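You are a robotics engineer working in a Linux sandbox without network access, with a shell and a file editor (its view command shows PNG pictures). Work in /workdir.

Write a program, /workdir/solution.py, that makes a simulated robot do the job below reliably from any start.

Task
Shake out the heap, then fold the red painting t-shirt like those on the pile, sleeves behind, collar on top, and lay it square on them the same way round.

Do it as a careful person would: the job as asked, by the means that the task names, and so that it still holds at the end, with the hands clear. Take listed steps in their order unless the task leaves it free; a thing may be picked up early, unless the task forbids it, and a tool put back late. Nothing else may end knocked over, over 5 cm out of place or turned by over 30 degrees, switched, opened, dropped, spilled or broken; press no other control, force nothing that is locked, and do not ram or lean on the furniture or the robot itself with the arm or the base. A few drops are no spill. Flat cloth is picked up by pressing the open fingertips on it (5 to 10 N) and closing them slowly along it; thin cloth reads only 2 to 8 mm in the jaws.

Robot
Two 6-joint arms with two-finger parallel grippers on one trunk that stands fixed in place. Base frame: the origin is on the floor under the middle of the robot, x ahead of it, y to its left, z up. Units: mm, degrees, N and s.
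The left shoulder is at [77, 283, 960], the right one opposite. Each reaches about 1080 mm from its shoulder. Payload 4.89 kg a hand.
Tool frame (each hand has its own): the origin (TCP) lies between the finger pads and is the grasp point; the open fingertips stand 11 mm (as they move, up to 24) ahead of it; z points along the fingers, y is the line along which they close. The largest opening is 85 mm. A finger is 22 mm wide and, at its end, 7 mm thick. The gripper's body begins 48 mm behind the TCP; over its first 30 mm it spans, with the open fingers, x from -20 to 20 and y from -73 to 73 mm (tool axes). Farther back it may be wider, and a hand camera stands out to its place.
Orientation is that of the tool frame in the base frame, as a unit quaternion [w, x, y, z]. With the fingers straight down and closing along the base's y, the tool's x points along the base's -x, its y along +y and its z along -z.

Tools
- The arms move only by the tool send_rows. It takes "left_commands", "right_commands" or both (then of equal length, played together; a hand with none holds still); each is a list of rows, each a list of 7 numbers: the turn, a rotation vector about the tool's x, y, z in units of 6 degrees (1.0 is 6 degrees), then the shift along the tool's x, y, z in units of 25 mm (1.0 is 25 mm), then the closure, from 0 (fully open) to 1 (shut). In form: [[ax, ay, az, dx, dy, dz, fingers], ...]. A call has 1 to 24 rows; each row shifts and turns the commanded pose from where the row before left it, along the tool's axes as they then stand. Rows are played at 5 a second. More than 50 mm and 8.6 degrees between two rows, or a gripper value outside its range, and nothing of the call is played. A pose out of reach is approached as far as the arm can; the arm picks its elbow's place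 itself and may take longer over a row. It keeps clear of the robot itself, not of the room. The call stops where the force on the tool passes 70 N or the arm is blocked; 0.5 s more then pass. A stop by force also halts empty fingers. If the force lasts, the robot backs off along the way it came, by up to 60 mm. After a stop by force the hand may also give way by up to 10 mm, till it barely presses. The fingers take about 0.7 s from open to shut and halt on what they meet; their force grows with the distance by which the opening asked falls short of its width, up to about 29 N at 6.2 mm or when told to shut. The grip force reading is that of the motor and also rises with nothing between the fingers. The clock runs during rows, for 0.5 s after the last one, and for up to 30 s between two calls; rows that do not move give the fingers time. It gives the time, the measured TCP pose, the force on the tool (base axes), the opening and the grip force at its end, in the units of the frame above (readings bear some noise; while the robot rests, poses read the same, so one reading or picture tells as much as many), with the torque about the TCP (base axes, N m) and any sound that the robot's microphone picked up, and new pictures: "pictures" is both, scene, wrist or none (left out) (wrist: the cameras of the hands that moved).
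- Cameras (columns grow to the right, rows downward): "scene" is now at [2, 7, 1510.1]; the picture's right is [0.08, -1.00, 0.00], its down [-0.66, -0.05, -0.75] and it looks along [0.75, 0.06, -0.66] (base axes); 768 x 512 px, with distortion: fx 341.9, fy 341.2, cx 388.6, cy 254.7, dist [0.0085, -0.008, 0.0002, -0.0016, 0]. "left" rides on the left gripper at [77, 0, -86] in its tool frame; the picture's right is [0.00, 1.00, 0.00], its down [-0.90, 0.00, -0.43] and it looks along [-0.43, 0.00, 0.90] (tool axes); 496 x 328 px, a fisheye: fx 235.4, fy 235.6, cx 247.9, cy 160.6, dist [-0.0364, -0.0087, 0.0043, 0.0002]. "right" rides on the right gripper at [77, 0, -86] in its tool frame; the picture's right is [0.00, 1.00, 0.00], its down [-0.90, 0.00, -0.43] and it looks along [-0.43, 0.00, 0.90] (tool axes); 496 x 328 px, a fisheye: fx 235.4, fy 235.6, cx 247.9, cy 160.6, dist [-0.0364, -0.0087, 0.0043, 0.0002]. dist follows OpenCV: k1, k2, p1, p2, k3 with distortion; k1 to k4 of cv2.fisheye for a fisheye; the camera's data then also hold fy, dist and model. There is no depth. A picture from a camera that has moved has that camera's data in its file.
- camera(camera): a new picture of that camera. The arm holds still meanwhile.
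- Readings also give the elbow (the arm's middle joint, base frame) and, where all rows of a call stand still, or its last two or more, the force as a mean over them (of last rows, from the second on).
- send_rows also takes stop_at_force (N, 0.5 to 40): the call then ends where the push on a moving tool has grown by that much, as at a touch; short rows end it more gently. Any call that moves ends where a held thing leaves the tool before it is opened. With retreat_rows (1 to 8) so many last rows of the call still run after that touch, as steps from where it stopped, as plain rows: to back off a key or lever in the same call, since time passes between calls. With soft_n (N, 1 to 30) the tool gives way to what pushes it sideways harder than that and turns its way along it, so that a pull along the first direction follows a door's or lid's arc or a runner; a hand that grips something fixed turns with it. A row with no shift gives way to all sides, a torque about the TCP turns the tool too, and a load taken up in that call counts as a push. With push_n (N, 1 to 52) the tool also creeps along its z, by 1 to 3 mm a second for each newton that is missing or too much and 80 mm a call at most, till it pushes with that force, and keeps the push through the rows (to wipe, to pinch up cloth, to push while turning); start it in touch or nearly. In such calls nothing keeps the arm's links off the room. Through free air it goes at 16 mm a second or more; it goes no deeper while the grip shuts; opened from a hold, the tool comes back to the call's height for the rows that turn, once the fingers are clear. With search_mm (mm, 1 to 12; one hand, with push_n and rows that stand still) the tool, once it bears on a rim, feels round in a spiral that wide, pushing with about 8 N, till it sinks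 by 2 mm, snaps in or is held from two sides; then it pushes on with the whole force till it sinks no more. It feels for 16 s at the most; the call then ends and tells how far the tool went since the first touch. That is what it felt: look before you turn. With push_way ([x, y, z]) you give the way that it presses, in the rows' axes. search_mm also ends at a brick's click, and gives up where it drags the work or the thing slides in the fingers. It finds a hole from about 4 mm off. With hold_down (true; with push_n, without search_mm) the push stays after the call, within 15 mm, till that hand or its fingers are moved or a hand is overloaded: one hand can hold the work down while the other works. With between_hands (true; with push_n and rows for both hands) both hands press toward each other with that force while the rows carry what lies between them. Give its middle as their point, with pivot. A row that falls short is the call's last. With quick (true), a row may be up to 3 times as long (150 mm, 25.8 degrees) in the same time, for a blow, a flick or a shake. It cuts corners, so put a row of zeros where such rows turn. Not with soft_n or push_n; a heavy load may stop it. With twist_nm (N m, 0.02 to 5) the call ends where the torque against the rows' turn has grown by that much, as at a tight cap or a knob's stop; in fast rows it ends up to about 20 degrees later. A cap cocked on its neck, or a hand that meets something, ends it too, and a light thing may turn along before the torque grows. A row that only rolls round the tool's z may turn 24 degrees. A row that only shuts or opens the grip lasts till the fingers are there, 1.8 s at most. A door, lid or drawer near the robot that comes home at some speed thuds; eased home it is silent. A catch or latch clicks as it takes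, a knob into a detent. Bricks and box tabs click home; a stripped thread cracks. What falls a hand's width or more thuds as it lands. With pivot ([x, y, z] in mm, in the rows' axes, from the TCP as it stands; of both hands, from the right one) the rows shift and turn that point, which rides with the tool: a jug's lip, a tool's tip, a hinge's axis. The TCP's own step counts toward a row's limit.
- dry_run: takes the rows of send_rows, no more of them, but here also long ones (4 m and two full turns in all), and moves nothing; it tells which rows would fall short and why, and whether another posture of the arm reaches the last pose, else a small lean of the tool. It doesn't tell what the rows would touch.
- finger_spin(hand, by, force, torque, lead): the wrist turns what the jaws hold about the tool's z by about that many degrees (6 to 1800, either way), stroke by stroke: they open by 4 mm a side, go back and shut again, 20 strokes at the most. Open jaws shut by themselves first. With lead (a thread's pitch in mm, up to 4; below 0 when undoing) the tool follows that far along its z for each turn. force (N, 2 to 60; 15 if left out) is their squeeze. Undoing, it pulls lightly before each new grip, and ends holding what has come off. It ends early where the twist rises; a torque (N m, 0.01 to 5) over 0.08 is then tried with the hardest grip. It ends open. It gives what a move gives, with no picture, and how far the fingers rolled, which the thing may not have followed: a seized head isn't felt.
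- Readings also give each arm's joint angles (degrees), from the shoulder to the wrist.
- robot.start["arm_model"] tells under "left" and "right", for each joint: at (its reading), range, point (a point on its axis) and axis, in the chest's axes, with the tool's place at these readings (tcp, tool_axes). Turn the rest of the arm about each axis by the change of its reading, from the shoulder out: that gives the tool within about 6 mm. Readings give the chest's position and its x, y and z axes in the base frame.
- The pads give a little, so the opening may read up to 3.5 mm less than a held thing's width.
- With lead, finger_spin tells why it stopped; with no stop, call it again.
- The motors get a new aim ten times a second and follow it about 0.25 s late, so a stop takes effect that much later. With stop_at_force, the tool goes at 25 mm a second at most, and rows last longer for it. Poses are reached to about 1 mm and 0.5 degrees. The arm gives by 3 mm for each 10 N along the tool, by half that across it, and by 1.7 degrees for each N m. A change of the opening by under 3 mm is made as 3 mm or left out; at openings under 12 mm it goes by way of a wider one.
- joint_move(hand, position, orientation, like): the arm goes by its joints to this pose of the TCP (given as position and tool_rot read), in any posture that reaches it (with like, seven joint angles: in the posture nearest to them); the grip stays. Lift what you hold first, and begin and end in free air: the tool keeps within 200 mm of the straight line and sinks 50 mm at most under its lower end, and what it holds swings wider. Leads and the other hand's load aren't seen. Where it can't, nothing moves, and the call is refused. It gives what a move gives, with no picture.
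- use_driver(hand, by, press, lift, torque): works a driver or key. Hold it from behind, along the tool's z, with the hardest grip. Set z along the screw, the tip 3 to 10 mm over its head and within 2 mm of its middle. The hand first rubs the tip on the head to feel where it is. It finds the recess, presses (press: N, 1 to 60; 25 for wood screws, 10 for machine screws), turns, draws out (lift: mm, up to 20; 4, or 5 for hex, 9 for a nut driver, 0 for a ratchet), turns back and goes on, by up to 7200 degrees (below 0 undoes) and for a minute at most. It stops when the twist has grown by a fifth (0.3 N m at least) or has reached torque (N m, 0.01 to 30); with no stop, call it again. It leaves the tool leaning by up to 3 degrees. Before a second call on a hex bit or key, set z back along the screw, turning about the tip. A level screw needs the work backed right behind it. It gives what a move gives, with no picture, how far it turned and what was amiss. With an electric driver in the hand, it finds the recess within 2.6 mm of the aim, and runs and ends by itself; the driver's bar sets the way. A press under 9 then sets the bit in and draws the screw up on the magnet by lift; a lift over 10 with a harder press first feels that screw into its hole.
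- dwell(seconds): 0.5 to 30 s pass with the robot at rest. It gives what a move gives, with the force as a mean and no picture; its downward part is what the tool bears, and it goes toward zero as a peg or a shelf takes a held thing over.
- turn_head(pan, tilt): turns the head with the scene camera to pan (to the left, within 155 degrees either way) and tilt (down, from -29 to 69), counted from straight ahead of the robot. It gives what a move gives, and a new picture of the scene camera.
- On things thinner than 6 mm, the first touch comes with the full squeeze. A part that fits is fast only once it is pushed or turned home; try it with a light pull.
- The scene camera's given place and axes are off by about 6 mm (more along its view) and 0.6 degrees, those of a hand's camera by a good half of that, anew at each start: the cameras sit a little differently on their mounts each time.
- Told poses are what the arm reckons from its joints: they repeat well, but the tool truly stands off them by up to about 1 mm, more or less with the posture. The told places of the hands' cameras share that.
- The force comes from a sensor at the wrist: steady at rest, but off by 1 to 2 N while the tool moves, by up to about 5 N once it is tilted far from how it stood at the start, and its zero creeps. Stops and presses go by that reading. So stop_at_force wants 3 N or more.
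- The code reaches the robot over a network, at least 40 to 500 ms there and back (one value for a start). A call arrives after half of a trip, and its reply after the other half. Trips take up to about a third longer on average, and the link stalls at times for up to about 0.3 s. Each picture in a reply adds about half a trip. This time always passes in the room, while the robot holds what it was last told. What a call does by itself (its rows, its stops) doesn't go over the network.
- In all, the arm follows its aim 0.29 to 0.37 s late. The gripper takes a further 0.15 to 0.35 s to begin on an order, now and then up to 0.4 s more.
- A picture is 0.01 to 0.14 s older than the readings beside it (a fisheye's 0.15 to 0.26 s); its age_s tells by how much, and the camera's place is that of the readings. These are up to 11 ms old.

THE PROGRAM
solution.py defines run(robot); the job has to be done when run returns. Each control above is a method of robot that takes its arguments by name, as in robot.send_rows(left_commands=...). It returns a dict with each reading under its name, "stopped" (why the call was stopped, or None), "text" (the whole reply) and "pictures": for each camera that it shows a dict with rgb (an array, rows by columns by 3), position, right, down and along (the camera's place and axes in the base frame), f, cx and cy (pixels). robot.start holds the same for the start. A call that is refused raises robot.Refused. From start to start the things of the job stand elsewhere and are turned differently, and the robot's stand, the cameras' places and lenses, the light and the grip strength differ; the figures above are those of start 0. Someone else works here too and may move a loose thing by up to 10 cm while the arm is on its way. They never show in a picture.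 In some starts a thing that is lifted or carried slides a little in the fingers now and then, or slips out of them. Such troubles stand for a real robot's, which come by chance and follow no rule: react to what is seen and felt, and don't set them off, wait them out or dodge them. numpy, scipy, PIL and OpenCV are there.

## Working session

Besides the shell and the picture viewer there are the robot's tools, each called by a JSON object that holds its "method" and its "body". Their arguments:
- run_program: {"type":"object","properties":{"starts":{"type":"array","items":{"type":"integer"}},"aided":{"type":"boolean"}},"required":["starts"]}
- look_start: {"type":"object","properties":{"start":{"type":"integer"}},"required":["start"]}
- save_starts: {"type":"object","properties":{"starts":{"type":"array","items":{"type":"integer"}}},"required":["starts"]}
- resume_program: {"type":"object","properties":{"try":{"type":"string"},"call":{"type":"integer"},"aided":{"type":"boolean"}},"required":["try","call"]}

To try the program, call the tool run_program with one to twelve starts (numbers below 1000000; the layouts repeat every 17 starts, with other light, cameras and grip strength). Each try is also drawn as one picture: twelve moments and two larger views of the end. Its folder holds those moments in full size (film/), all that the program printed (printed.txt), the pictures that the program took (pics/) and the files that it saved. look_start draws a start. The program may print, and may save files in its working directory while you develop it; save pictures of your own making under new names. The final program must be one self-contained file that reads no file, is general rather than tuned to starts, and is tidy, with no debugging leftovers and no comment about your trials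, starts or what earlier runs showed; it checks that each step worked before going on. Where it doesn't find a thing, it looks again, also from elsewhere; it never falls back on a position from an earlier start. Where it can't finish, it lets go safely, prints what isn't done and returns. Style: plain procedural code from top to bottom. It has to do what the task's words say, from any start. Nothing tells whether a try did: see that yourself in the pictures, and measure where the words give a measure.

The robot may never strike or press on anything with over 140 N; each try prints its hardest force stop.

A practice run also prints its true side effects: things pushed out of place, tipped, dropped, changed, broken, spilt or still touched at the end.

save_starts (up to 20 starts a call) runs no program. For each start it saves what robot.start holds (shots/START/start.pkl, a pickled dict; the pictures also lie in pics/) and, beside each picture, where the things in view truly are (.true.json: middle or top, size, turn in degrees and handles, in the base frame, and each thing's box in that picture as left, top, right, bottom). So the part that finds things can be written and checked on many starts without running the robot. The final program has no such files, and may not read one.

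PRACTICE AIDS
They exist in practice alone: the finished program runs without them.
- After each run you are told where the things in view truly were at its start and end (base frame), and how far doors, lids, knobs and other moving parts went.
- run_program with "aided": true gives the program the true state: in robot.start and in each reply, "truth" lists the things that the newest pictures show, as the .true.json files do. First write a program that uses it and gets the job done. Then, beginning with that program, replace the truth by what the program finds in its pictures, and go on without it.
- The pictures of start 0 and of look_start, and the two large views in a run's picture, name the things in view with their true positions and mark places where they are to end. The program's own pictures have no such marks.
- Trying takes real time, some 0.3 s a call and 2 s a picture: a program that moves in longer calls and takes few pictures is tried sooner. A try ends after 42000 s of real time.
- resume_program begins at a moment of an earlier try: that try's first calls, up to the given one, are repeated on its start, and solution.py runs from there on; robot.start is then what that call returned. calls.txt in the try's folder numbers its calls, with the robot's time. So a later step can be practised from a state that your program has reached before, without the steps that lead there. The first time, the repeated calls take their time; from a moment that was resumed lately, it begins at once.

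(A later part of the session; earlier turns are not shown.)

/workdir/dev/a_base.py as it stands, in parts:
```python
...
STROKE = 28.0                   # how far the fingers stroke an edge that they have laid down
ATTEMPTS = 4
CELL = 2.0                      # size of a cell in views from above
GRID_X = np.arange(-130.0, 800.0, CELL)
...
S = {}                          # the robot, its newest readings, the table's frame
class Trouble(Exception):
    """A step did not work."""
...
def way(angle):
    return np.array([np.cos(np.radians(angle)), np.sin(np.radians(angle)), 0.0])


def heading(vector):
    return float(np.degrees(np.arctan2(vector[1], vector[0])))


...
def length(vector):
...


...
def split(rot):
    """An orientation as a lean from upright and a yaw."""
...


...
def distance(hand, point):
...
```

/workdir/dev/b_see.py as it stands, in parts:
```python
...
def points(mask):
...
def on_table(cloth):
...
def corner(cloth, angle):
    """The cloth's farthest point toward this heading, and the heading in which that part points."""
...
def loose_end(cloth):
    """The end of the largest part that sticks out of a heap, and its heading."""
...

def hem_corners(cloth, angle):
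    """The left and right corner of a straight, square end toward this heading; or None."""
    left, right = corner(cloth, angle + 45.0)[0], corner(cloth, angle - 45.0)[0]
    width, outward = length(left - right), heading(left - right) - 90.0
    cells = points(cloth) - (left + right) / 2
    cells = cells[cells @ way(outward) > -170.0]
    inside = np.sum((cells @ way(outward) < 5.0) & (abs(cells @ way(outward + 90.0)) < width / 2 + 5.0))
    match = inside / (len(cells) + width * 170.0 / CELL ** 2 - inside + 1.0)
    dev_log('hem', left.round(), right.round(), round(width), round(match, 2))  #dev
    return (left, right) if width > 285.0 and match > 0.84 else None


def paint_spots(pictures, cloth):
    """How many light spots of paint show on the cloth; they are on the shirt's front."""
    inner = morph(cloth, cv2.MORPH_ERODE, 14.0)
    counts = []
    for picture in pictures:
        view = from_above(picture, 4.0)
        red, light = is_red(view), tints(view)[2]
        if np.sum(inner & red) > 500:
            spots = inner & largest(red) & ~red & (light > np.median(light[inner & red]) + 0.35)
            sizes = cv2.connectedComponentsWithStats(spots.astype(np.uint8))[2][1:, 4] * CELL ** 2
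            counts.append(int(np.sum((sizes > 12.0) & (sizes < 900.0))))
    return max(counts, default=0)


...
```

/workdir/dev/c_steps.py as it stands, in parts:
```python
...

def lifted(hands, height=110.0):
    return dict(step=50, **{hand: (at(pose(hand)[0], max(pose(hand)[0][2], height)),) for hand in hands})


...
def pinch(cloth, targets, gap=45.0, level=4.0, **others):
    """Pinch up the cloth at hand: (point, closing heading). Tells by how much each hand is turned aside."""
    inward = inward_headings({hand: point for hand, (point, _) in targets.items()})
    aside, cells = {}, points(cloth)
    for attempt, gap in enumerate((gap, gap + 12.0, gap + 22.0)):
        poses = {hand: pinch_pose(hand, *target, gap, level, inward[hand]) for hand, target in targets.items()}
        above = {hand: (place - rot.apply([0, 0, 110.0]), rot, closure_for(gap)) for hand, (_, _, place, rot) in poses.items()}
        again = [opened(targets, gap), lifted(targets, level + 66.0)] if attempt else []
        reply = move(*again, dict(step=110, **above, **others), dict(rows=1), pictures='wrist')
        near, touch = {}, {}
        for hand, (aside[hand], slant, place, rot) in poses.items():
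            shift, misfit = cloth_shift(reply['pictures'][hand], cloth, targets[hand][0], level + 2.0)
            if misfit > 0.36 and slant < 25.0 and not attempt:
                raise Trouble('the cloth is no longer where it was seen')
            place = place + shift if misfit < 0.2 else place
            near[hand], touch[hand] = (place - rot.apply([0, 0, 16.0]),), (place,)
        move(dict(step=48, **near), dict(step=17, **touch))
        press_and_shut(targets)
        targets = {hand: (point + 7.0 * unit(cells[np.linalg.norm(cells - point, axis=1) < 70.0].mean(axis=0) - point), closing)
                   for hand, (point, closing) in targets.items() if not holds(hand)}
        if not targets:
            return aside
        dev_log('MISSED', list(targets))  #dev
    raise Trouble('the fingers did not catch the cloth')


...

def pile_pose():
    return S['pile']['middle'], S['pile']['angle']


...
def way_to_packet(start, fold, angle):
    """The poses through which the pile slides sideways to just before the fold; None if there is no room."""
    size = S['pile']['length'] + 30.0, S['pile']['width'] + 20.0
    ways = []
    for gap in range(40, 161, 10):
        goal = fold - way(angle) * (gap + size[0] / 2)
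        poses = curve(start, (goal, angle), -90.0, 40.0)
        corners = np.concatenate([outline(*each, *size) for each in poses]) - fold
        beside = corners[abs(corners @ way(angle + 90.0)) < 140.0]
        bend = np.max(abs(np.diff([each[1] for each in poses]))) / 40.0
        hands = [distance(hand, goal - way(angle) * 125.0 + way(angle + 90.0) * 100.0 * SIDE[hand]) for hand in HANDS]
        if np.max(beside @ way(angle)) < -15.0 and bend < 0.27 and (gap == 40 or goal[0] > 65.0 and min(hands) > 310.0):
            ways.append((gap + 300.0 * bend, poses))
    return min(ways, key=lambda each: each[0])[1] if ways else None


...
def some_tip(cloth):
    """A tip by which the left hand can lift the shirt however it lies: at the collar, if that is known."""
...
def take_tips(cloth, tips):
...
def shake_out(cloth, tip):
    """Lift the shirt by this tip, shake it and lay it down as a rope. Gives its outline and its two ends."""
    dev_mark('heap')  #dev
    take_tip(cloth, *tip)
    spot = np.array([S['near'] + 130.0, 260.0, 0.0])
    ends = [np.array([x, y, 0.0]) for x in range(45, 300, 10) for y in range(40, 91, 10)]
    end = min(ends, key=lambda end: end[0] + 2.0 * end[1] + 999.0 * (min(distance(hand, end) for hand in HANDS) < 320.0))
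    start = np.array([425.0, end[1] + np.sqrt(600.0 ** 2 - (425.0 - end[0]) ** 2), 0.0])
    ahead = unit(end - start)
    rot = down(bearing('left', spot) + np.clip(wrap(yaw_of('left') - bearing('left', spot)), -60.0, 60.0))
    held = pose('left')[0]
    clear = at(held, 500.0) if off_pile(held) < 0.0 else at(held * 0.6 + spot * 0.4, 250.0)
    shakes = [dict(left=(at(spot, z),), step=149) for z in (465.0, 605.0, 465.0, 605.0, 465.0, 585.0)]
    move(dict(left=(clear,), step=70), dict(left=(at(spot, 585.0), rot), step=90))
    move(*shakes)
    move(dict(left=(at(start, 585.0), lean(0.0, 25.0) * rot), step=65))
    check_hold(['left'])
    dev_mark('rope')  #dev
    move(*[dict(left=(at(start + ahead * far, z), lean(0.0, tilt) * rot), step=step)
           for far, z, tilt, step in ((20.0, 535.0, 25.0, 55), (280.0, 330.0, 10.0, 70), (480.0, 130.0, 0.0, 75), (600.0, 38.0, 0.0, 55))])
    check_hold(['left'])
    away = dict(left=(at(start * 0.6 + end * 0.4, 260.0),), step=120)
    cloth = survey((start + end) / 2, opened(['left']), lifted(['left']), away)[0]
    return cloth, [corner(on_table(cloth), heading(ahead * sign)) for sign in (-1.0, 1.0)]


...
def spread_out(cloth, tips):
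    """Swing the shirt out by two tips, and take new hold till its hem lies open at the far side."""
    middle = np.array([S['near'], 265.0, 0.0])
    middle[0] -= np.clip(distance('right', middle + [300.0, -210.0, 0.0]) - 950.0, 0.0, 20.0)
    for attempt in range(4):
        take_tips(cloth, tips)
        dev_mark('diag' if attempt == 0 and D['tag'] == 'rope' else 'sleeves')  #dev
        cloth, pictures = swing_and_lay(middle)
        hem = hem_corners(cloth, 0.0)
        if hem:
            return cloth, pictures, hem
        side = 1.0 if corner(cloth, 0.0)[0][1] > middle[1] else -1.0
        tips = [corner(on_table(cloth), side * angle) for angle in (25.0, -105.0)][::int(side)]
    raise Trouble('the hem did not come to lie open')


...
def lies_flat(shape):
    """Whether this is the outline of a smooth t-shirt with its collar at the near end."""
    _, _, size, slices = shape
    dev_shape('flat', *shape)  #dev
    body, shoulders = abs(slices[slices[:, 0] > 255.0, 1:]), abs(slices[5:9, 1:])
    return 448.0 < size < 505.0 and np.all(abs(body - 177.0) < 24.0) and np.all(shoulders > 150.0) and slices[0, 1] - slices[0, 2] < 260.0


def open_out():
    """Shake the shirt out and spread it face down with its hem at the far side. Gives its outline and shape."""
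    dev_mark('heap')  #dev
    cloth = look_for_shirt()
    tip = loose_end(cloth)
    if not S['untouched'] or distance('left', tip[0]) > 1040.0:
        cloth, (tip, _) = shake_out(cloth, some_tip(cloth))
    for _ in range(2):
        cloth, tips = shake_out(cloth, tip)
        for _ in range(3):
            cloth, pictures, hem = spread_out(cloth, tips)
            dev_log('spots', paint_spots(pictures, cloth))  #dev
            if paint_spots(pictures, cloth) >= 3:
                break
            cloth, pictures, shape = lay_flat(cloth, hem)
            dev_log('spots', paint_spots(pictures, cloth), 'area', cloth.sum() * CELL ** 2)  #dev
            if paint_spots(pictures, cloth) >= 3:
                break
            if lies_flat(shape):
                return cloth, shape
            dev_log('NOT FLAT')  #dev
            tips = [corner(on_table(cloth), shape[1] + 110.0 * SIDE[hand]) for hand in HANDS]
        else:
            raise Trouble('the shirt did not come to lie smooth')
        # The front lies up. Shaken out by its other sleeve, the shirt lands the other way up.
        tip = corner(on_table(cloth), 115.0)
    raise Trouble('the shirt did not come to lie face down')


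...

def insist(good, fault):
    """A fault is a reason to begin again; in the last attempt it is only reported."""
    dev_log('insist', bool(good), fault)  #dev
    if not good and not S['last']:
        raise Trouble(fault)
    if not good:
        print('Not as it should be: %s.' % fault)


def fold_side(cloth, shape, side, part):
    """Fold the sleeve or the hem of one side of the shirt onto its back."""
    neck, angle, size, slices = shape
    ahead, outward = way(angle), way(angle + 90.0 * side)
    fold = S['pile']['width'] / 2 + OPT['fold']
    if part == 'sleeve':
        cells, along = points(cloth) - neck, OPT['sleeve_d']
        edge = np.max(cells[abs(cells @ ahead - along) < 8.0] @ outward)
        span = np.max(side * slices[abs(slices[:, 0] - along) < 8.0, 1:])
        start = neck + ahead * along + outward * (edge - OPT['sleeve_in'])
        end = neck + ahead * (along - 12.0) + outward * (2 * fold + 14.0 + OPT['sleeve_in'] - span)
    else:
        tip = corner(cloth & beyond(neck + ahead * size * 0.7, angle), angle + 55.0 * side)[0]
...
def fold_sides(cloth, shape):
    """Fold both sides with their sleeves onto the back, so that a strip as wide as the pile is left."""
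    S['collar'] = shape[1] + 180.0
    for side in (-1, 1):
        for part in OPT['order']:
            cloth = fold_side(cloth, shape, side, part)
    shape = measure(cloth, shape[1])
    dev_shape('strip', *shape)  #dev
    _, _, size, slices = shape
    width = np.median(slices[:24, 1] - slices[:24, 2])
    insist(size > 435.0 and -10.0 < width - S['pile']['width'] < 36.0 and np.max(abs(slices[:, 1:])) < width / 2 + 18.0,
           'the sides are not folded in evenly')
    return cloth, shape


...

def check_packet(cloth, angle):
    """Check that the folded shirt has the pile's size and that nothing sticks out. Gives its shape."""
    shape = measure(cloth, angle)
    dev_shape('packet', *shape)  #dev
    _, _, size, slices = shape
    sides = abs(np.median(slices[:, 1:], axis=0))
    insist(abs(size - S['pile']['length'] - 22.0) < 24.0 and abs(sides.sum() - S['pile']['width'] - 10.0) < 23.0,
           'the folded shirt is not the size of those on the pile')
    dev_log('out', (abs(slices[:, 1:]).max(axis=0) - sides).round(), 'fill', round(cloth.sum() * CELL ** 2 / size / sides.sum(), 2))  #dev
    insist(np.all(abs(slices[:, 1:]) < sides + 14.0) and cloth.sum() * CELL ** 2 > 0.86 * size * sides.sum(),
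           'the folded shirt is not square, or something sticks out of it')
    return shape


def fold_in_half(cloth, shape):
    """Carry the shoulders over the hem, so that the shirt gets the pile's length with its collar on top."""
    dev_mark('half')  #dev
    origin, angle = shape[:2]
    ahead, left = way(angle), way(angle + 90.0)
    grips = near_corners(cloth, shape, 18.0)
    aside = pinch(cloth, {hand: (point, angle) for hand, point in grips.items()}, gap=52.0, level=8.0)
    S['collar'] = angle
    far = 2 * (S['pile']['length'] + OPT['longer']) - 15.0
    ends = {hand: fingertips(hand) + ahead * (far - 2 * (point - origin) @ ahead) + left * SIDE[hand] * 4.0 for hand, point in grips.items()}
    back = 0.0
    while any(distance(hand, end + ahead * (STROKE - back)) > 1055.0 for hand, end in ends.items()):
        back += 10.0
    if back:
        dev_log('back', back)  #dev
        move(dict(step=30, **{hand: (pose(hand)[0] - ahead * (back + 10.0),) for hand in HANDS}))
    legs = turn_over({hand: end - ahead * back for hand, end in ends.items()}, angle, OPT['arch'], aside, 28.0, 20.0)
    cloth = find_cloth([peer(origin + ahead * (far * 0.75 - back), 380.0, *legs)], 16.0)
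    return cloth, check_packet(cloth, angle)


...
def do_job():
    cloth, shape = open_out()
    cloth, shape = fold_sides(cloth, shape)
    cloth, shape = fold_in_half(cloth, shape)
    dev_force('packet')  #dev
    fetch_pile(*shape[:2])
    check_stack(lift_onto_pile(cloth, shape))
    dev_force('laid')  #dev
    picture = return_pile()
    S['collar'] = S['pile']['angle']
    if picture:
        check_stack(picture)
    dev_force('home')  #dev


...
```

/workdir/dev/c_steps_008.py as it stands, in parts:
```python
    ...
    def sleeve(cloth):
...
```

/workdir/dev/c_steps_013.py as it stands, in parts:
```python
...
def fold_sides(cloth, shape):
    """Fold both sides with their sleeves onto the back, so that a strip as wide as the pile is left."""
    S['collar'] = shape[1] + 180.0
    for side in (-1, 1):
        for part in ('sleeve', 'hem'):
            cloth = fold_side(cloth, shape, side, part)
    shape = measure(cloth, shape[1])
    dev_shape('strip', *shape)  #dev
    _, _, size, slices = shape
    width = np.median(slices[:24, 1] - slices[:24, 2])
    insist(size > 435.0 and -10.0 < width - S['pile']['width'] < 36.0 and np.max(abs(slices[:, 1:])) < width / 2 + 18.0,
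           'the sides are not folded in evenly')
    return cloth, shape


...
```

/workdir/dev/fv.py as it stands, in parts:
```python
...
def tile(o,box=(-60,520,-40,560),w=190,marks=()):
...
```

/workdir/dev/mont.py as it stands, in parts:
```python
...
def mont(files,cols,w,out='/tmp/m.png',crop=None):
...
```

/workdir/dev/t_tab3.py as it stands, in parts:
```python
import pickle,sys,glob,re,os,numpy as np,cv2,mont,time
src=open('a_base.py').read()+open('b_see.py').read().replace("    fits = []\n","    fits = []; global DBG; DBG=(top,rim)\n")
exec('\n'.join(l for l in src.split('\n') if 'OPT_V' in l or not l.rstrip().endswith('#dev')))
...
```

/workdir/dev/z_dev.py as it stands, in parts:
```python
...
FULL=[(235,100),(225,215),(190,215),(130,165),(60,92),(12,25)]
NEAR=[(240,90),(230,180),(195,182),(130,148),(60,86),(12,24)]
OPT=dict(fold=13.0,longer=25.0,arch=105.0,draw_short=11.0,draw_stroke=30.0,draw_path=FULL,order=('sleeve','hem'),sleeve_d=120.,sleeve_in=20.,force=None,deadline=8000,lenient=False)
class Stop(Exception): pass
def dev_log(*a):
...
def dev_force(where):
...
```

View /tmp/m.png

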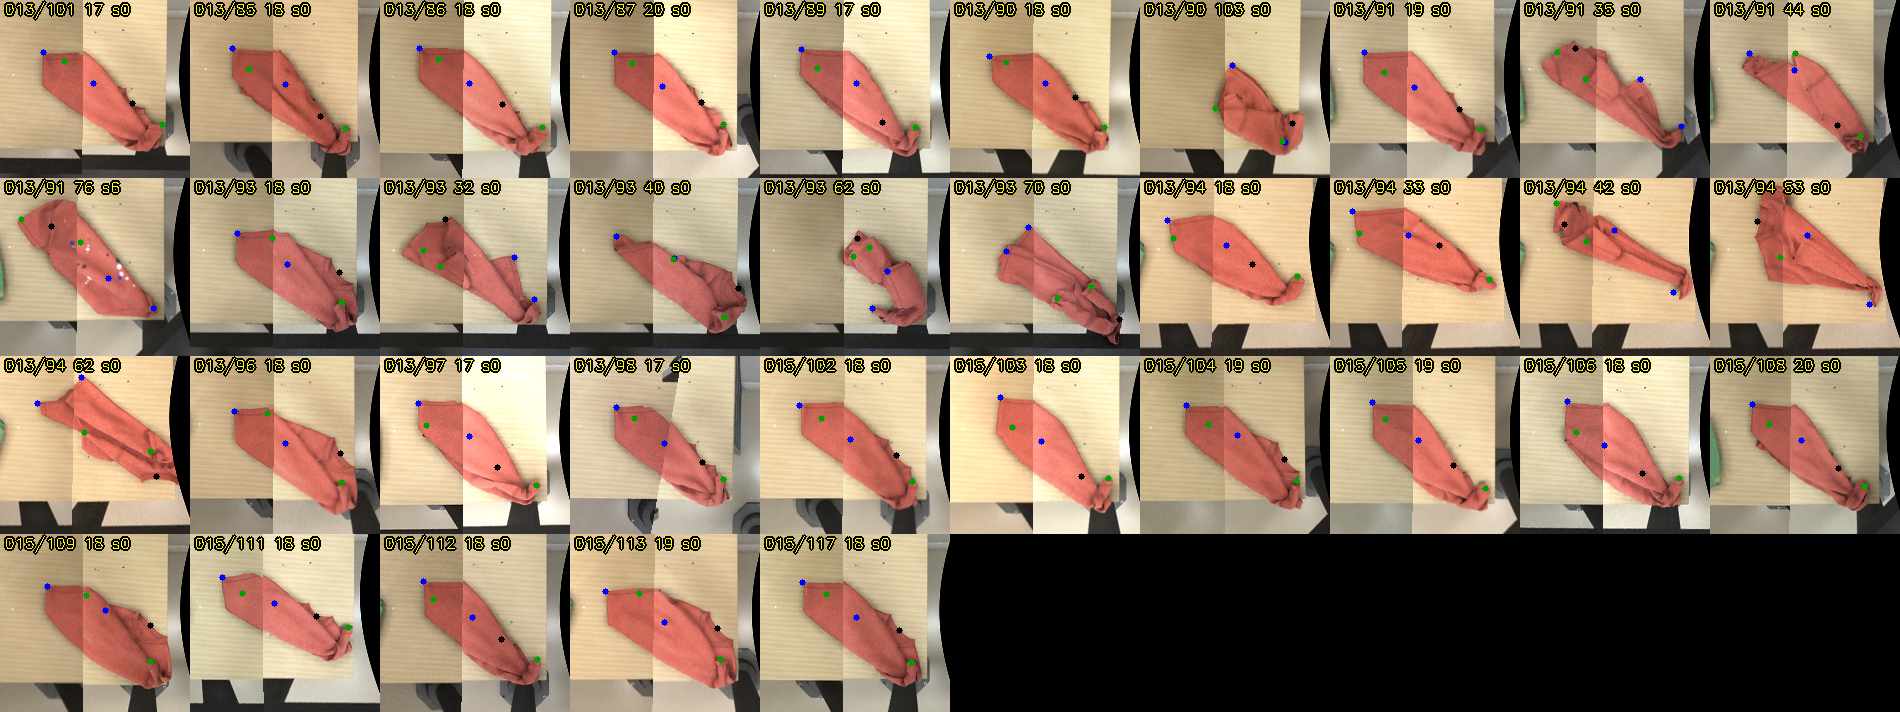

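```bash
cd /workdir/dev; python3 - <<'E'
def sub(s,a,b):
    assert s.count(a)==1,(s.count(a),a); return s.replace(a,b)
b=open('b_see.py').read(); c=open('c_steps.py').read(); z=open('z_dev.py').read()
i=b.index('def hem_corners'); j=b.index('def paint_spots')
b=b[:i]+'''def far_edge(cloth):
    """The left and right corner of the cloth's far edge, and how far out and left of that edge's middle its cells lie."""
    left, right = corner(cloth, 45.0)[0], corner(cloth, -45.0)[0]
    cells, angle = points(cloth) - (left + right) / 2, heading(left - right)
    return left, right, cells @ way(angle - 90.0), cells @ way(angle)


def hem_corners(cloth):
    """The left and right corner of the hem, if it lies open at the far side; else None."""
    left, right, out, across = far_edge(cloth)
    width = length(left - right)
    inside = np.sum((out > -170.0) & (out < 5.0) & (abs(across) < width / 2 + 5.0))
    match = inside / (np.sum(out > -170.0) + width * 170.0 / CELL ** 2 - inside + 1.0)
    dev_log('hem', left.round(), right.round(), round(width), round(match, 2))  #dev
    return (left, right) if 0.8 * HEM < width < 1.07 * HEM and match > 0.84 else None


def sleeve_side(cloth):
    """On which side a sleeve lies at the far edge of a shirt that was swung out: 1 is left, -1 right."""
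    left, right, out, across = far_edge(cloth)
    if length(left - right) > HEM:
        # The shirt lies sideways: the notch of the armpit is close to the sleeve.
        armpit = min(range(-145, 146, 10), key=lambda y: np.max(out[abs(across - y) < 6.0], initial=-999.0))
        return 1 if armpit > 0 else -1
    # It hung by a diagonal: the collar bulges out on one side, and the free sleeve points to the other.
    y = points(cloth)[:, 1]
    middle = np.mean(np.percentile(y, [0.2, 99.8]))
    return 1 if corner(cloth, 0.0)[0][1] - middle > 3.0 * (y.mean() - middle) else -1


'''+b[j:]
a=open('a_base.py').read()
a=sub(a,"ATTEMPTS = 4\n","HEM = 350.0                     # about the width and the length of the t-shirt when it lies flat\nBACK = 475.0\nATTEMPTS = 4\n")
c=sub(c,'''    for attempt in range(4):
        take_tips(cloth, tips)''','''    for attempt in range(5):
        take_tips(cloth, tips)''')
c=sub(c,'''        hem = hem_corners(cloth, 0.0)
        if hem:
            return cloth, pictures, hem
        side = 1.0 if corner(cloth, 0.0)[0][1] > middle[1] else -1.0
        tips = [corner(on_table(cloth), side * angle) for angle in (25.0, -105.0)][::int(side)]
''','''        hem = hem_corners(cloth)
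        if hem:
            return cloth, pictures, hem
        side = sleeve_side(cloth)
        tips = [corner(on_table(cloth), side * angle) for angle in (25.0, -105.0)][::side]
''')
c=sub(c,"for x in range(45, 300, 10) for y in range(40, 91, 10)]","for x in range(60, 300, 10) for y in range(55, 96, 10)]")
c=sub(c,"start = np.array([425.0, end[1] + np.sqrt(600.0 ** 2 - (425.0 - end[0]) ** 2), 0.0])","start = np.array([412.0, end[1] + np.sqrt(600.0 ** 2 - (412.0 - end[0]) ** 2), 0.0])")
c=sub(c,'''    tip = loose_end(cloth)
    if not S['untouched'] or distance('left', tip[0]) > 1040.0:
        cloth, (tip, _) = shake_out(cloth, some_tip(cloth))
    for _ in range(2):
        cloth, tips = shake_out(cloth, tip)
''','''    tip = loose_end(cloth)
    if not S['untouched'] or distance('left', tip[0]) > 1040.0:
        tip = some_tip(cloth)
    for _ in range(2):
        for _ in range(4):
            cloth, tips = shake_out(cloth, tip)
            tip = tips[0]
            dev_log('rope', round(length(tips[0][0] - tips[1][0])))  #dev
            if length(tips[0][0] - tips[1][0]) > 0.93 * BACK:
                break
''')
c=sub(c,'''    return 448.0 < size < 505.0 and np.all(abs(body - 177.0) < 24.0) and np.all(shoulders > 150.0) and slices[0, 1] - slices[0, 2] < 260.0''',
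'''    return abs(size - BACK) < 28.0 and np.all(abs(body - HEM / 2 - 2.0) < 24.0) and np.all(shoulders > HEM / 2 - 25.0) \\
        and slices[0, 1] - slices[0, 2] < 0.75 * HEM''')
# insist moves up, is used for the misfit too
i=c.index('def insist'); j=c.index('def fold_side(')
ins=c[i:j]; c=c[:i]+c[j:]
c=sub(c,'def lifted(hands',ins+'def lifted(hands')
c=sub(c,'''            if misfit > 0.36 and slant < 25.0 and not attempt:
                raise Trouble('the cloth is no longer where it was seen')
''','''            insist(misfit < 0.4 or slant > 25.0 or attempt > 0, 'the cloth is no longer where it was seen')
''')
c=sub(c,"    dev_log('insist', bool(good), fault)  #dev\n","    if not good: dev_log('insist', bool(good), fault)  #dev\n")
c=sub(c,'''    insist(size > 435.0 and -10.0 < width - S['pile']['width'] < 36.0 and np.max(abs(slices[:, 1:])) < width / 2 + 18.0,
           'the sides are not folded in evenly')''','''    bulge = np.max(abs(slices[:, 1:]), axis=1) - width / 2
    insist(size > BACK - 40.0 and abs(width - pile_size()[1]) < 27.0 and np.max(bulge[:24]) < 18.0 and np.max(bulge) < 30.0,
           'the sides are not folded in evenly')''')
c=sub(c,'''def check_packet(cloth, angle):
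    """Check that the folded shirt has the pile's size and that nothing sticks out. Gives its shape."""''','''def check_packet(cloth, angle, slack=0.0):
    """Check that the folded shirt has the pile's size and that nothing sticks out. Gives its shape."""''')
c=sub(c,'''    insist(abs(size - S['pile']['length'] - 22.0) < 24.0 and abs(sides.sum() - S['pile']['width'] - 10.0) < 23.0,
           'the folded shirt is not the size of those on the pile')''','''    insist(np.all(abs([size, sides.sum()] - pile_size()) < 26.0 + slack), 'the folded shirt is not the size of those on the pile')''')
c=sub(c,"< sides + 14.0)","< sides + 15.0 + slack / 2)")
c=sub(c,"return cloth, check_packet(cloth, angle)","return cloth, check_packet(cloth, angle, slack=8.0)")
c=sub(c,'''def pile_pose():''','''def pile_size():
    """The length and width of the shirts on the pile; their rounded rims add to what the camera measures."""
    return np.array([S['pile']['length'] + 19.0, S['pile']['width'] + 10.0])


def pile_pose():''')
c=sub(c,"fold = S['pile']['width'] / 2 + OPT['fold']","fold = pile_size()[1] / 2 + OPT['fold']")
c=sub(c,"far = 2 * (S['pile']['length'] + OPT['longer']) - 15.0","far = 2 * pile_size()[0] + OPT['longer']")
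c=sub(c,"size = S['pile']['length'] + 30.0, S['pile']['width'] + 20.0","size = pile_size() + 10.0")
z=sub(z,"OPT=dict(fold=13.0,longer=25.0,arch=105.0,draw_short=11.0,draw_stroke=30.0,draw_path=FULL,order=('sleeve','hem'),sleeve_d=120.,sleeve_in=20.,","OPT=dict(fold=7.0,longer=7.0,arch=102.0,draw_short=11.0,draw_stroke=30.0,draw_path=NEAR,sleeve_d=128.,sleeve_in=19.,")
c=sub(c,"for part in OPT['order']:","for part in ('sleeve', 'hem'):")
c=sub(c,"    cloth, shape = fold_in_half(cloth, shape)\n","    dev_force('strip')  #dev\n    cloth, shape = fold_in_half(cloth, shape)\n")
open('a_base.py','w').write(a); open('b_see.py','w').write(b); open('c_steps.py','w').write(c); open('z_dev.py','w').write(z)
E
cat > t_side.py <<'E'
import pickle,numpy as np,cv2,fv,mont
src=open('a_base.py').read()+open('b_see.py').read()
exec('\n'.join(l for l in src.split('\n') if not l.rstrip().endswith('#dev')))
ims=[]
for o in fv.F:
    if o['tag'] not in('diag','sleeves') or o['K'] is None: continue
    c=o['cloth']; K=o['K']; h=hem_corners(c); d=heading(K[4]-K[:2].mean(0))
    if h:
        if abs(d)<140: print('FALSE HEM',o['run'],o['n'])
        continue
    side=sleeve_side(c); tips=[corner(on_table(c), side * angle) for angle in (25.0, -105.0)]
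    ds=min(length((K[k]-tips[0][0])[:2]) for k in (2,3))
    if ds>25 or abs(d)>140 or o['tag']=='sleeves' or o['run'][:6] in('013/91','013/93','013/94'): ims.append(fv.tile(o,marks=[(tips[0][0],(0,255,255)),(tips[1][0],(255,255,0))]))
mont.mont(ims,10,190)
E
python3 t_side.py; grep -h "^pile \[" ../runs/01[1235]*/log.txt | python3 -c "
import sys,re,numpy as np
r=[sorted(eval(re.findall(r'\[[^\]]*\]',l)[-1]))[::-1] for l in sys.stdin]; r=np.array(r); q=r[:,0]/r[:,1]; print(len(r),np.sort(q)[:8].round(2))"; grep -h -A1 "^#.* flat .*g8.*g8" ../runs/015*/log.txt | grep -o "open [0-9.]*" | tr '\n' ' '
```

```text
158 [1.02 1.21 1.39 1.65 1.67 1.67 1.68 1.7 ]
open 0.94 open 0.94 open 0.92 open 0.93 open 0.96 open 0.96 open 0.92 open 0.88 open 0.91 open 0.89 open 0.91 open 0.92 open 0.91 open 0.91 
```

View /tmp/m.png

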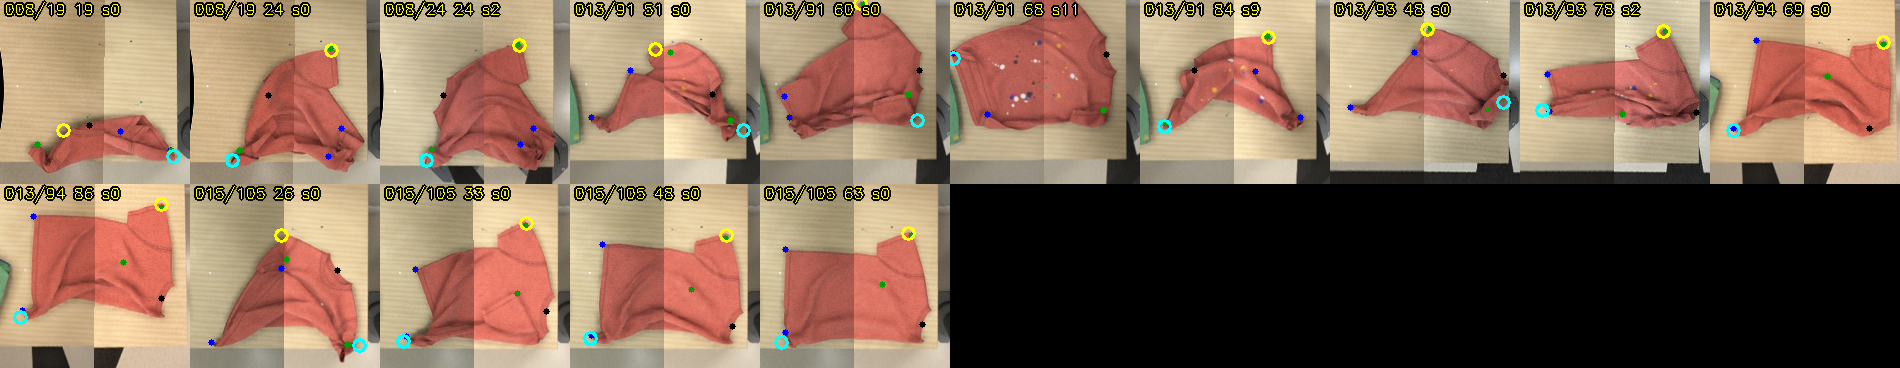

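```bash
cd /workdir/dev; wc -l a_base.py b_see.py c_steps.py z_dev.py v.py; cat mk.sh; cat v.py; cat a_base.py
```

```text
  304 a_base.py
  286 b_see.py
  741 c_steps.py
   58 z_dev.py
   15 v.py
 1404 total
#!/bin/bash
cd /workdir/dev; cat "$@" > /workdir/solution.py; python3 -m py_compile /workdir/solution.py; date
HF=('hem','sleeve')
VARIANTS={
102:dict(),
103:dict(order=HF,draw_path=NEAR),
104:dict(sleeve_d=145.,draw_path=NEAR),
105:dict(sleeve_d=100.,arch=90.),
106:dict(order=HF,sleeve_d=100.),
108:dict(sleeve_in=14.,draw_path=NEAR,arch=90.),
109:dict(sleeve_d=145.,arch=90.),
111:dict(draw_path=NEAR),
112:dict(order=HF,sleeve_d=140.,arch=90.),
113:dict(sleeve_d=100.,draw_path=NEAR),
115:dict(),
117:dict(order=HF,sleeve_in=14.,draw_path=NEAR)}
for _v in VARIANTS.values(): _v['lenient']=True; _v['deadline']=6000
"""Shake out the red t-shirt, fold it like those on the pile and lay it on them.

Plans are made in the table's frame: the origin is the near right corner of its
top, x runs to the wall, y to the left and z up. Millimetres and degrees.
"""
import cv2
import numpy as np
from scipy.spatial.transform import Rotation, Slerp

HANDS = ('left', 'right')
SIDE = {'left': 1, 'right': -1}
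UP = np.array([0.0, 0.0, 1.0])
USUAL_TABLE_HEIGHT = 740.0      # first guess; the top is then felt with a finger
SHELF = (455.0, -15.0, 612.0)   # the arms keep out of the room beyond, left of and above this
PINCH_LIFT = (1.25, 1.25, 1.25, 7.5, 12.5)   # how a hand rises, row by row, as it shuts on cloth
STROKE = 28.0                   # how far the fingers stroke an edge that they have laid down
HEM = 350.0                     # about the width and the length of the t-shirt when it lies flat
BACK = 475.0
ATTEMPTS = 4
CELL = 2.0                      # size of a cell in views from above
GRID_X = np.arange(-130.0, 800.0, CELL)
GRID_Y = np.arange(-160.0, 1300.0, CELL)

S = {}                          # the robot, its newest readings, the table's frame


class Trouble(Exception):
    """A step did not work."""


# ---------------------------------------------------------------- geometry

def way(angle):
    return np.array([np.cos(np.radians(angle)), np.sin(np.radians(angle)), 0.0])


def heading(vector):
    return float(np.degrees(np.arctan2(vector[1], vector[0])))


def wrap(angle):
    return (angle + 180.0) % 360.0 - 180.0


def length(vector):
    return float(np.linalg.norm(vector))


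def unit(vector):
    return vector / (length(vector) + 1e-9)


def at(point, z):
    return np.array([point[0], point[1], z], float)


def down(yaw):
    """Fingers straight down, closing along yaw + 90, the camera facing along yaw."""
    return Rotation.from_euler('yz', [180.0, yaw], degrees=True)


def lean(toward, angle):
    """The turn that swings downward fingers toward a heading."""
    return Rotation.from_rotvec(way(toward - 90.0) * np.radians(angle))


def spin(angle):
    return Rotation.from_euler('z', angle, degrees=True)


def set_frame(angle, origin, depth):
    S.update(turn=spin(-angle), origin=np.array(origin, float), wall=depth)
    S['base'] = {hand: in_frame([60.0, 420.0 * SIDE[hand], 960.0]) for hand in HANDS}


def in_frame(point):
    return S['turn'].apply(np.asarray(point, float) - S['origin'])


# ---------------------------------------------------------------- the arms

def pose(hand):
    w, x, y, z = S['now'][hand + '_tool_rot']
    return in_frame(S['now'][hand + '_position']), S['turn'] * Rotation.from_quat([x, y, z, w])


def split(rot):
    """An orientation as a lean from upright and a yaw."""
    fingers = rot.apply([0, 0, 1])
    tilt = lean(heading(fingers), np.degrees(np.arccos(np.clip(-fingers[2], -1.0, 1.0))))
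    return tilt, heading((tilt.inv() * rot).apply([0, 1, 0])) - 90.0


def yaw_of(hand):
    return split(pose(hand)[1])[1]


def easy_yaw(hand, point):
    """The yaw at which the wrist is in the middle of its range."""
    return bearing(hand, point) + SIDE[hand] * np.degrees(np.arcsin(134.0 / max(distance(hand, point), 200.0)))


def bearing(hand, point):
    return heading(point - S['base'][hand])


def distance(hand, point):
    return length((point - S['base'][hand])[:2])


def finger_length(gap):
    """How far the fingertips stand ahead of the TCP at this opening."""
    return 11.0 + 0.935 * (np.sqrt(57.15 ** 2 - (gap / 2 - 4.9) ** 2) - 43.0)


def arm_balls(hand, point, rot):
    """Balls (x, y, z, radius) that hold the arm in this pose; None if it is out of reach."""
    base, axes = S['base'][hand], rot.as_matrix()
    wrist = point - 242.0 * axes[:, 2] - base
    out = np.hypot(wrist[0], wrist[1])
    if out < 150.0:
        return None
    ahead = way(heading(wrist) + SIDE[hand] * np.degrees(np.arcsin(134.0 / out)))
    across = np.array([-ahead[1], ahead[0], 0.0])
    knuckle = wrist - 100.0 * unit(np.cross(axes[:, 2], across))
    r, z = knuckle @ ahead, knuckle[2]
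    bend = (r * r + z * z - 425.0 ** 2 - 392.0 ** 2) / (2 * 425.0 * 392.0)
    if bend > np.cos(np.radians(20.0)):
        return None
    rise = np.arctan2(r, z) - np.arctan2(392.0 * np.sqrt(max(1 - bend ** 2, 0.0)), 425.0 + 392.0 * bend)
    elbow = 425.0 * (ahead * np.sin(rise) + UP * np.cos(rise))
    end = ahead * r + UP * z
    tool = point - base
    balls = [(elbow, 70), (elbow - SIDE[hand] * 138.0 * across, 75), (elbow * 0.67 + end * 0.33, 50),
             (elbow * 0.33 + end * 0.67, 50), (end, 65), (knuckle, 65), (wrist, 68),
             (tool - 165.0 * axes[:, 2], 45), (tool - 90.0 * axes[:, 2], 55), (tool + axes @ [77, 0, -100], 35)]
    return np.array([[*(base + centre), radius] for centre, radius in balls])


def lean_to_reach(hand, point, rot):
    for angle in range(0, 75, 3):
        if arm_balls(hand, point, lean(bearing(hand, point), angle) * rot) is not None:
            return angle
    raise Trouble('a place is out of reach of the %s arm' % hand)


def kept_clear(hand, point, rot):
    """The nearest place to this one at which the arm stays off the robot, the shelf and the wall."""
    wrist = point - rot.apply([0, 0, 242.0])
    point = point + way(bearing(hand, wrist)) * max((282.0 if point[2] < 100.0 else 250.0) - distance(hand, wrist), 0.0)
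    for _ in range(40):
        balls = arm_balls(hand, point, rot)
        if balls is None:
            break
        inside = balls[:, :3] - SHELF
        room = np.linalg.norm(np.minimum(inside, 0.0), axis=1) - balls[:, 3]
        worst = np.argmin(room)
        if np.max(balls[:, 0] + balls[:, 3]) > S['wall'] - 10.0:
            point = point - [8.0, 0.0, 0.0]
        elif room[worst] < 8.0:
            point = point - ([8.0, 0.0, 0.0] if inside[worst, 0] < inside[worst, 2] else [0.0, 0.0, 8.0])
        else:
            break
    return point


def handy_yaw(hand, point, closing):
    """Of the yaws that close along this heading, the one that suits the wrist best."""
    middle = easy_yaw(hand, point)
    now = middle + wrap(yaw_of(hand) - middle)
    yaws = [middle + wrap(closing + side - middle) for side in (90.0, -90.0)]
    return min(yaws, key=lambda yaw: abs(yaw - now) + 0.3 * abs(yaw - middle) + 999 * (abs(yaw - middle) > 120))


def call(control, **arguments):
    try:
        reply = getattr(S['robot'], control)(**arguments)
    except S['robot'].Refused as refusal:
        S['now'].update(S['robot'].dwell(seconds=0.5))
        raise Trouble('the robot refused a move: %s' % refusal)
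    S['now'].update(reply)
    dev_reply(control, arguments, reply)  #dev
    return reply


def between(hand, first, second, count):
    """Evenly spaced poses after the first up to the second; the wrist turns within its range."""
    (tilt, yaw), (last_tilt, last_yaw) = split(first[1]), split(second[1])
    easy, last_easy = easy_yaw(hand, first[0]), easy_yaw(hand, second[0])
    turn = wrap(last_yaw - last_easy) - wrap(yaw - easy) + wrap(last_easy - easy)
    tilts = Slerp([0, 1], Rotation.concatenate([tilt, last_tilt]))
    return [(first[0] + (second[0] - first[0]) * t, tilts(t) * down(yaw + turn * t), second[2])
            for t in np.arange(1, count + 1) / count]


def rows_needed(hand, first, second, step, turn):
    third = between(hand, first, second, 3)[0][1]
    return int(np.ceil(max(length(second[0] - first[0]) / step,
                           3 * np.degrees((first[1].inv() * third).magnitude()) / turn, 1e-3)))


def commanded(hand):
    return (*pose(hand), S['closure'][hand])


def move(*legs, **options):
    """Play legs like dict(left=(point, rot, closure), right=..., step=mm a row, rows=at least).

    What a leg leaves out stays as it is. A tool leans outward where its arm would fall short.
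    """
    hands = [hand for hand in HANDS if any(hand in leg for leg in legs)]
    paths = {hand: [commanded(hand)] for hand in hands}
    for leg in legs:
        goals = {}
        for hand in hands:
            given = tuple(leg.get(hand, ())) + (None,) * 3
            goals[hand] = tuple(old if new is None else new for old, new in zip(paths[hand][-1], given))
        step = leg.get('step', 45.0)
        turn = leg.get('turn', np.clip(step / 5.0, 8.0, 24.0))
        count = max([leg.get('rows', 1)] + [rows_needed(hand, paths[hand][-1], goals[hand], step, turn) for hand in hands])
        for hand in hands:
            paths[hand] += between(hand, paths[hand][-1], goals[hand], count)
    for hand, path in paths.items():
        need = np.array([lean_to_reach(hand, point, rot) for point, rot, _ in path[1:]])
        index = np.arange(len(need))
        need = np.max(need - 6 * abs(index[:, None] - index), axis=1)
        for i, (point, rot, closure) in enumerate(path[1:]):
            rot = lean(bearing(hand, point), need[i]) * rot
            path[i + 1] = (kept_clear(hand, point, rot), rot, closure)
            dev_guard(hand, point, path[i + 1][0], need[i])  #dev
    return play(paths, **options)


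def send(rows, pictures='none', **options):
    """Send rows of (turn in degrees, shift in mm, closure), both in the axes of each hand's tool."""
    commands = {hand + '_commands': [[*map(float, turn / 6.0), *map(float, shift / 25.0), float(closure)]
                                     for turn, shift, closure in each] for hand, each in rows.items()}
    if any(length(turn) > 8.5 or length(shift) > 49.7 for each in rows.values() for turn, shift, _ in each):
        options['quick'] = True
    for hand, each in rows.items():
        S['closure'][hand] = each[-1][2]
    reply = call('send_rows', pictures=pictures, **commands, **options)
    if reply['stopped'] and 'stop_at_force' not in options:
        raise Trouble('a move was stopped: %s' % reply['stopped'])
    return reply


def play(paths, pictures='none', **options):
    """Send the paths in short calls; the last 14 rows go in one, so that a swing keeps its timing."""
    steps = {hand: path[:1] for hand, path in paths.items()}
    for i in range(1, len(next(iter(paths.values())))):
        count = max(rows_needed(hand, path[i - 1], path[i], 149.0, 25.3) for hand, path in paths.items())
        for hand, path in paths.items():
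            steps[hand] += between(hand, path[i - 1], path[i], count)
    total = len(next(iter(steps.values())))
    first = 1
    for last in sorted(range(total, 1, -14)):
        rows = {}
        for hand in steps:
            poses = [commanded(hand)] + steps[hand][first:last]
            rows[hand] = [(np.degrees((old[1].inv() * new[1]).as_rotvec()), old[1].inv().apply(new[0] - old[0]), new[2])
                          for old, new in zip(poses, poses[1:])]
        reply = send(rows, pictures if last == total else 'none', **options)
        if reply['stopped']:
            break
        if any(length(pose(hand)[0] - steps[hand][last - 1][0]) > 20.0 for hand in steps):
            raise Trouble('an arm fell short')
        first = last
    return reply


def closure_for(gap):
    return 1.0 - gap / 85.0


def parked():
    """A place for the right hand beside the table, out of the left arm's way."""
    base = S['base']['right']
    y = min(base[1], -230.0)
    point = np.array([base[0] + np.sqrt(max(420.0 ** 2 - (y - base[1]) ** 2, 0.0)), y, 270.0])
    return point, down(bearing('right', point) + 30.0), 0.0


def looking(hand, point, height, tilt=12.0):
    """The pose in which the hand's camera is over this point, as far as the arm reaches upright."""
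    rot = lean(90.0 * SIDE[hand], tilt) * down(-90.0 * SIDE[hand])
    place = at(point, height) - rot.apply([77, 0, -86])
    outward = way(bearing(hand, place))
    place += outward * max(330.0 - distance(hand, place), 0.0)
    while arm_balls(hand, place, rot) is None and distance(hand, place) > 500.0:
        place -= outward * 10.0
    return place, rot, 0.0


def feel_height(point, guess):
    """The height of what lies at this point, felt with the left hand."""
    rot = down(-90.0)
    move(dict(left=(at(point, guess + 150.0), rot, closure_for(20.0)), step=110), dict(left=(at(point, guess + 55.0),), step=40))
    reply = move(dict(left=(at(point, guess - 12.0),), step=2.5), stop_at_force=4.0)
    if not reply['stopped']:
        raise Trouble('felt nothing under the hand')
    return pose('left')[0][2] - finger_length(20.0)
```

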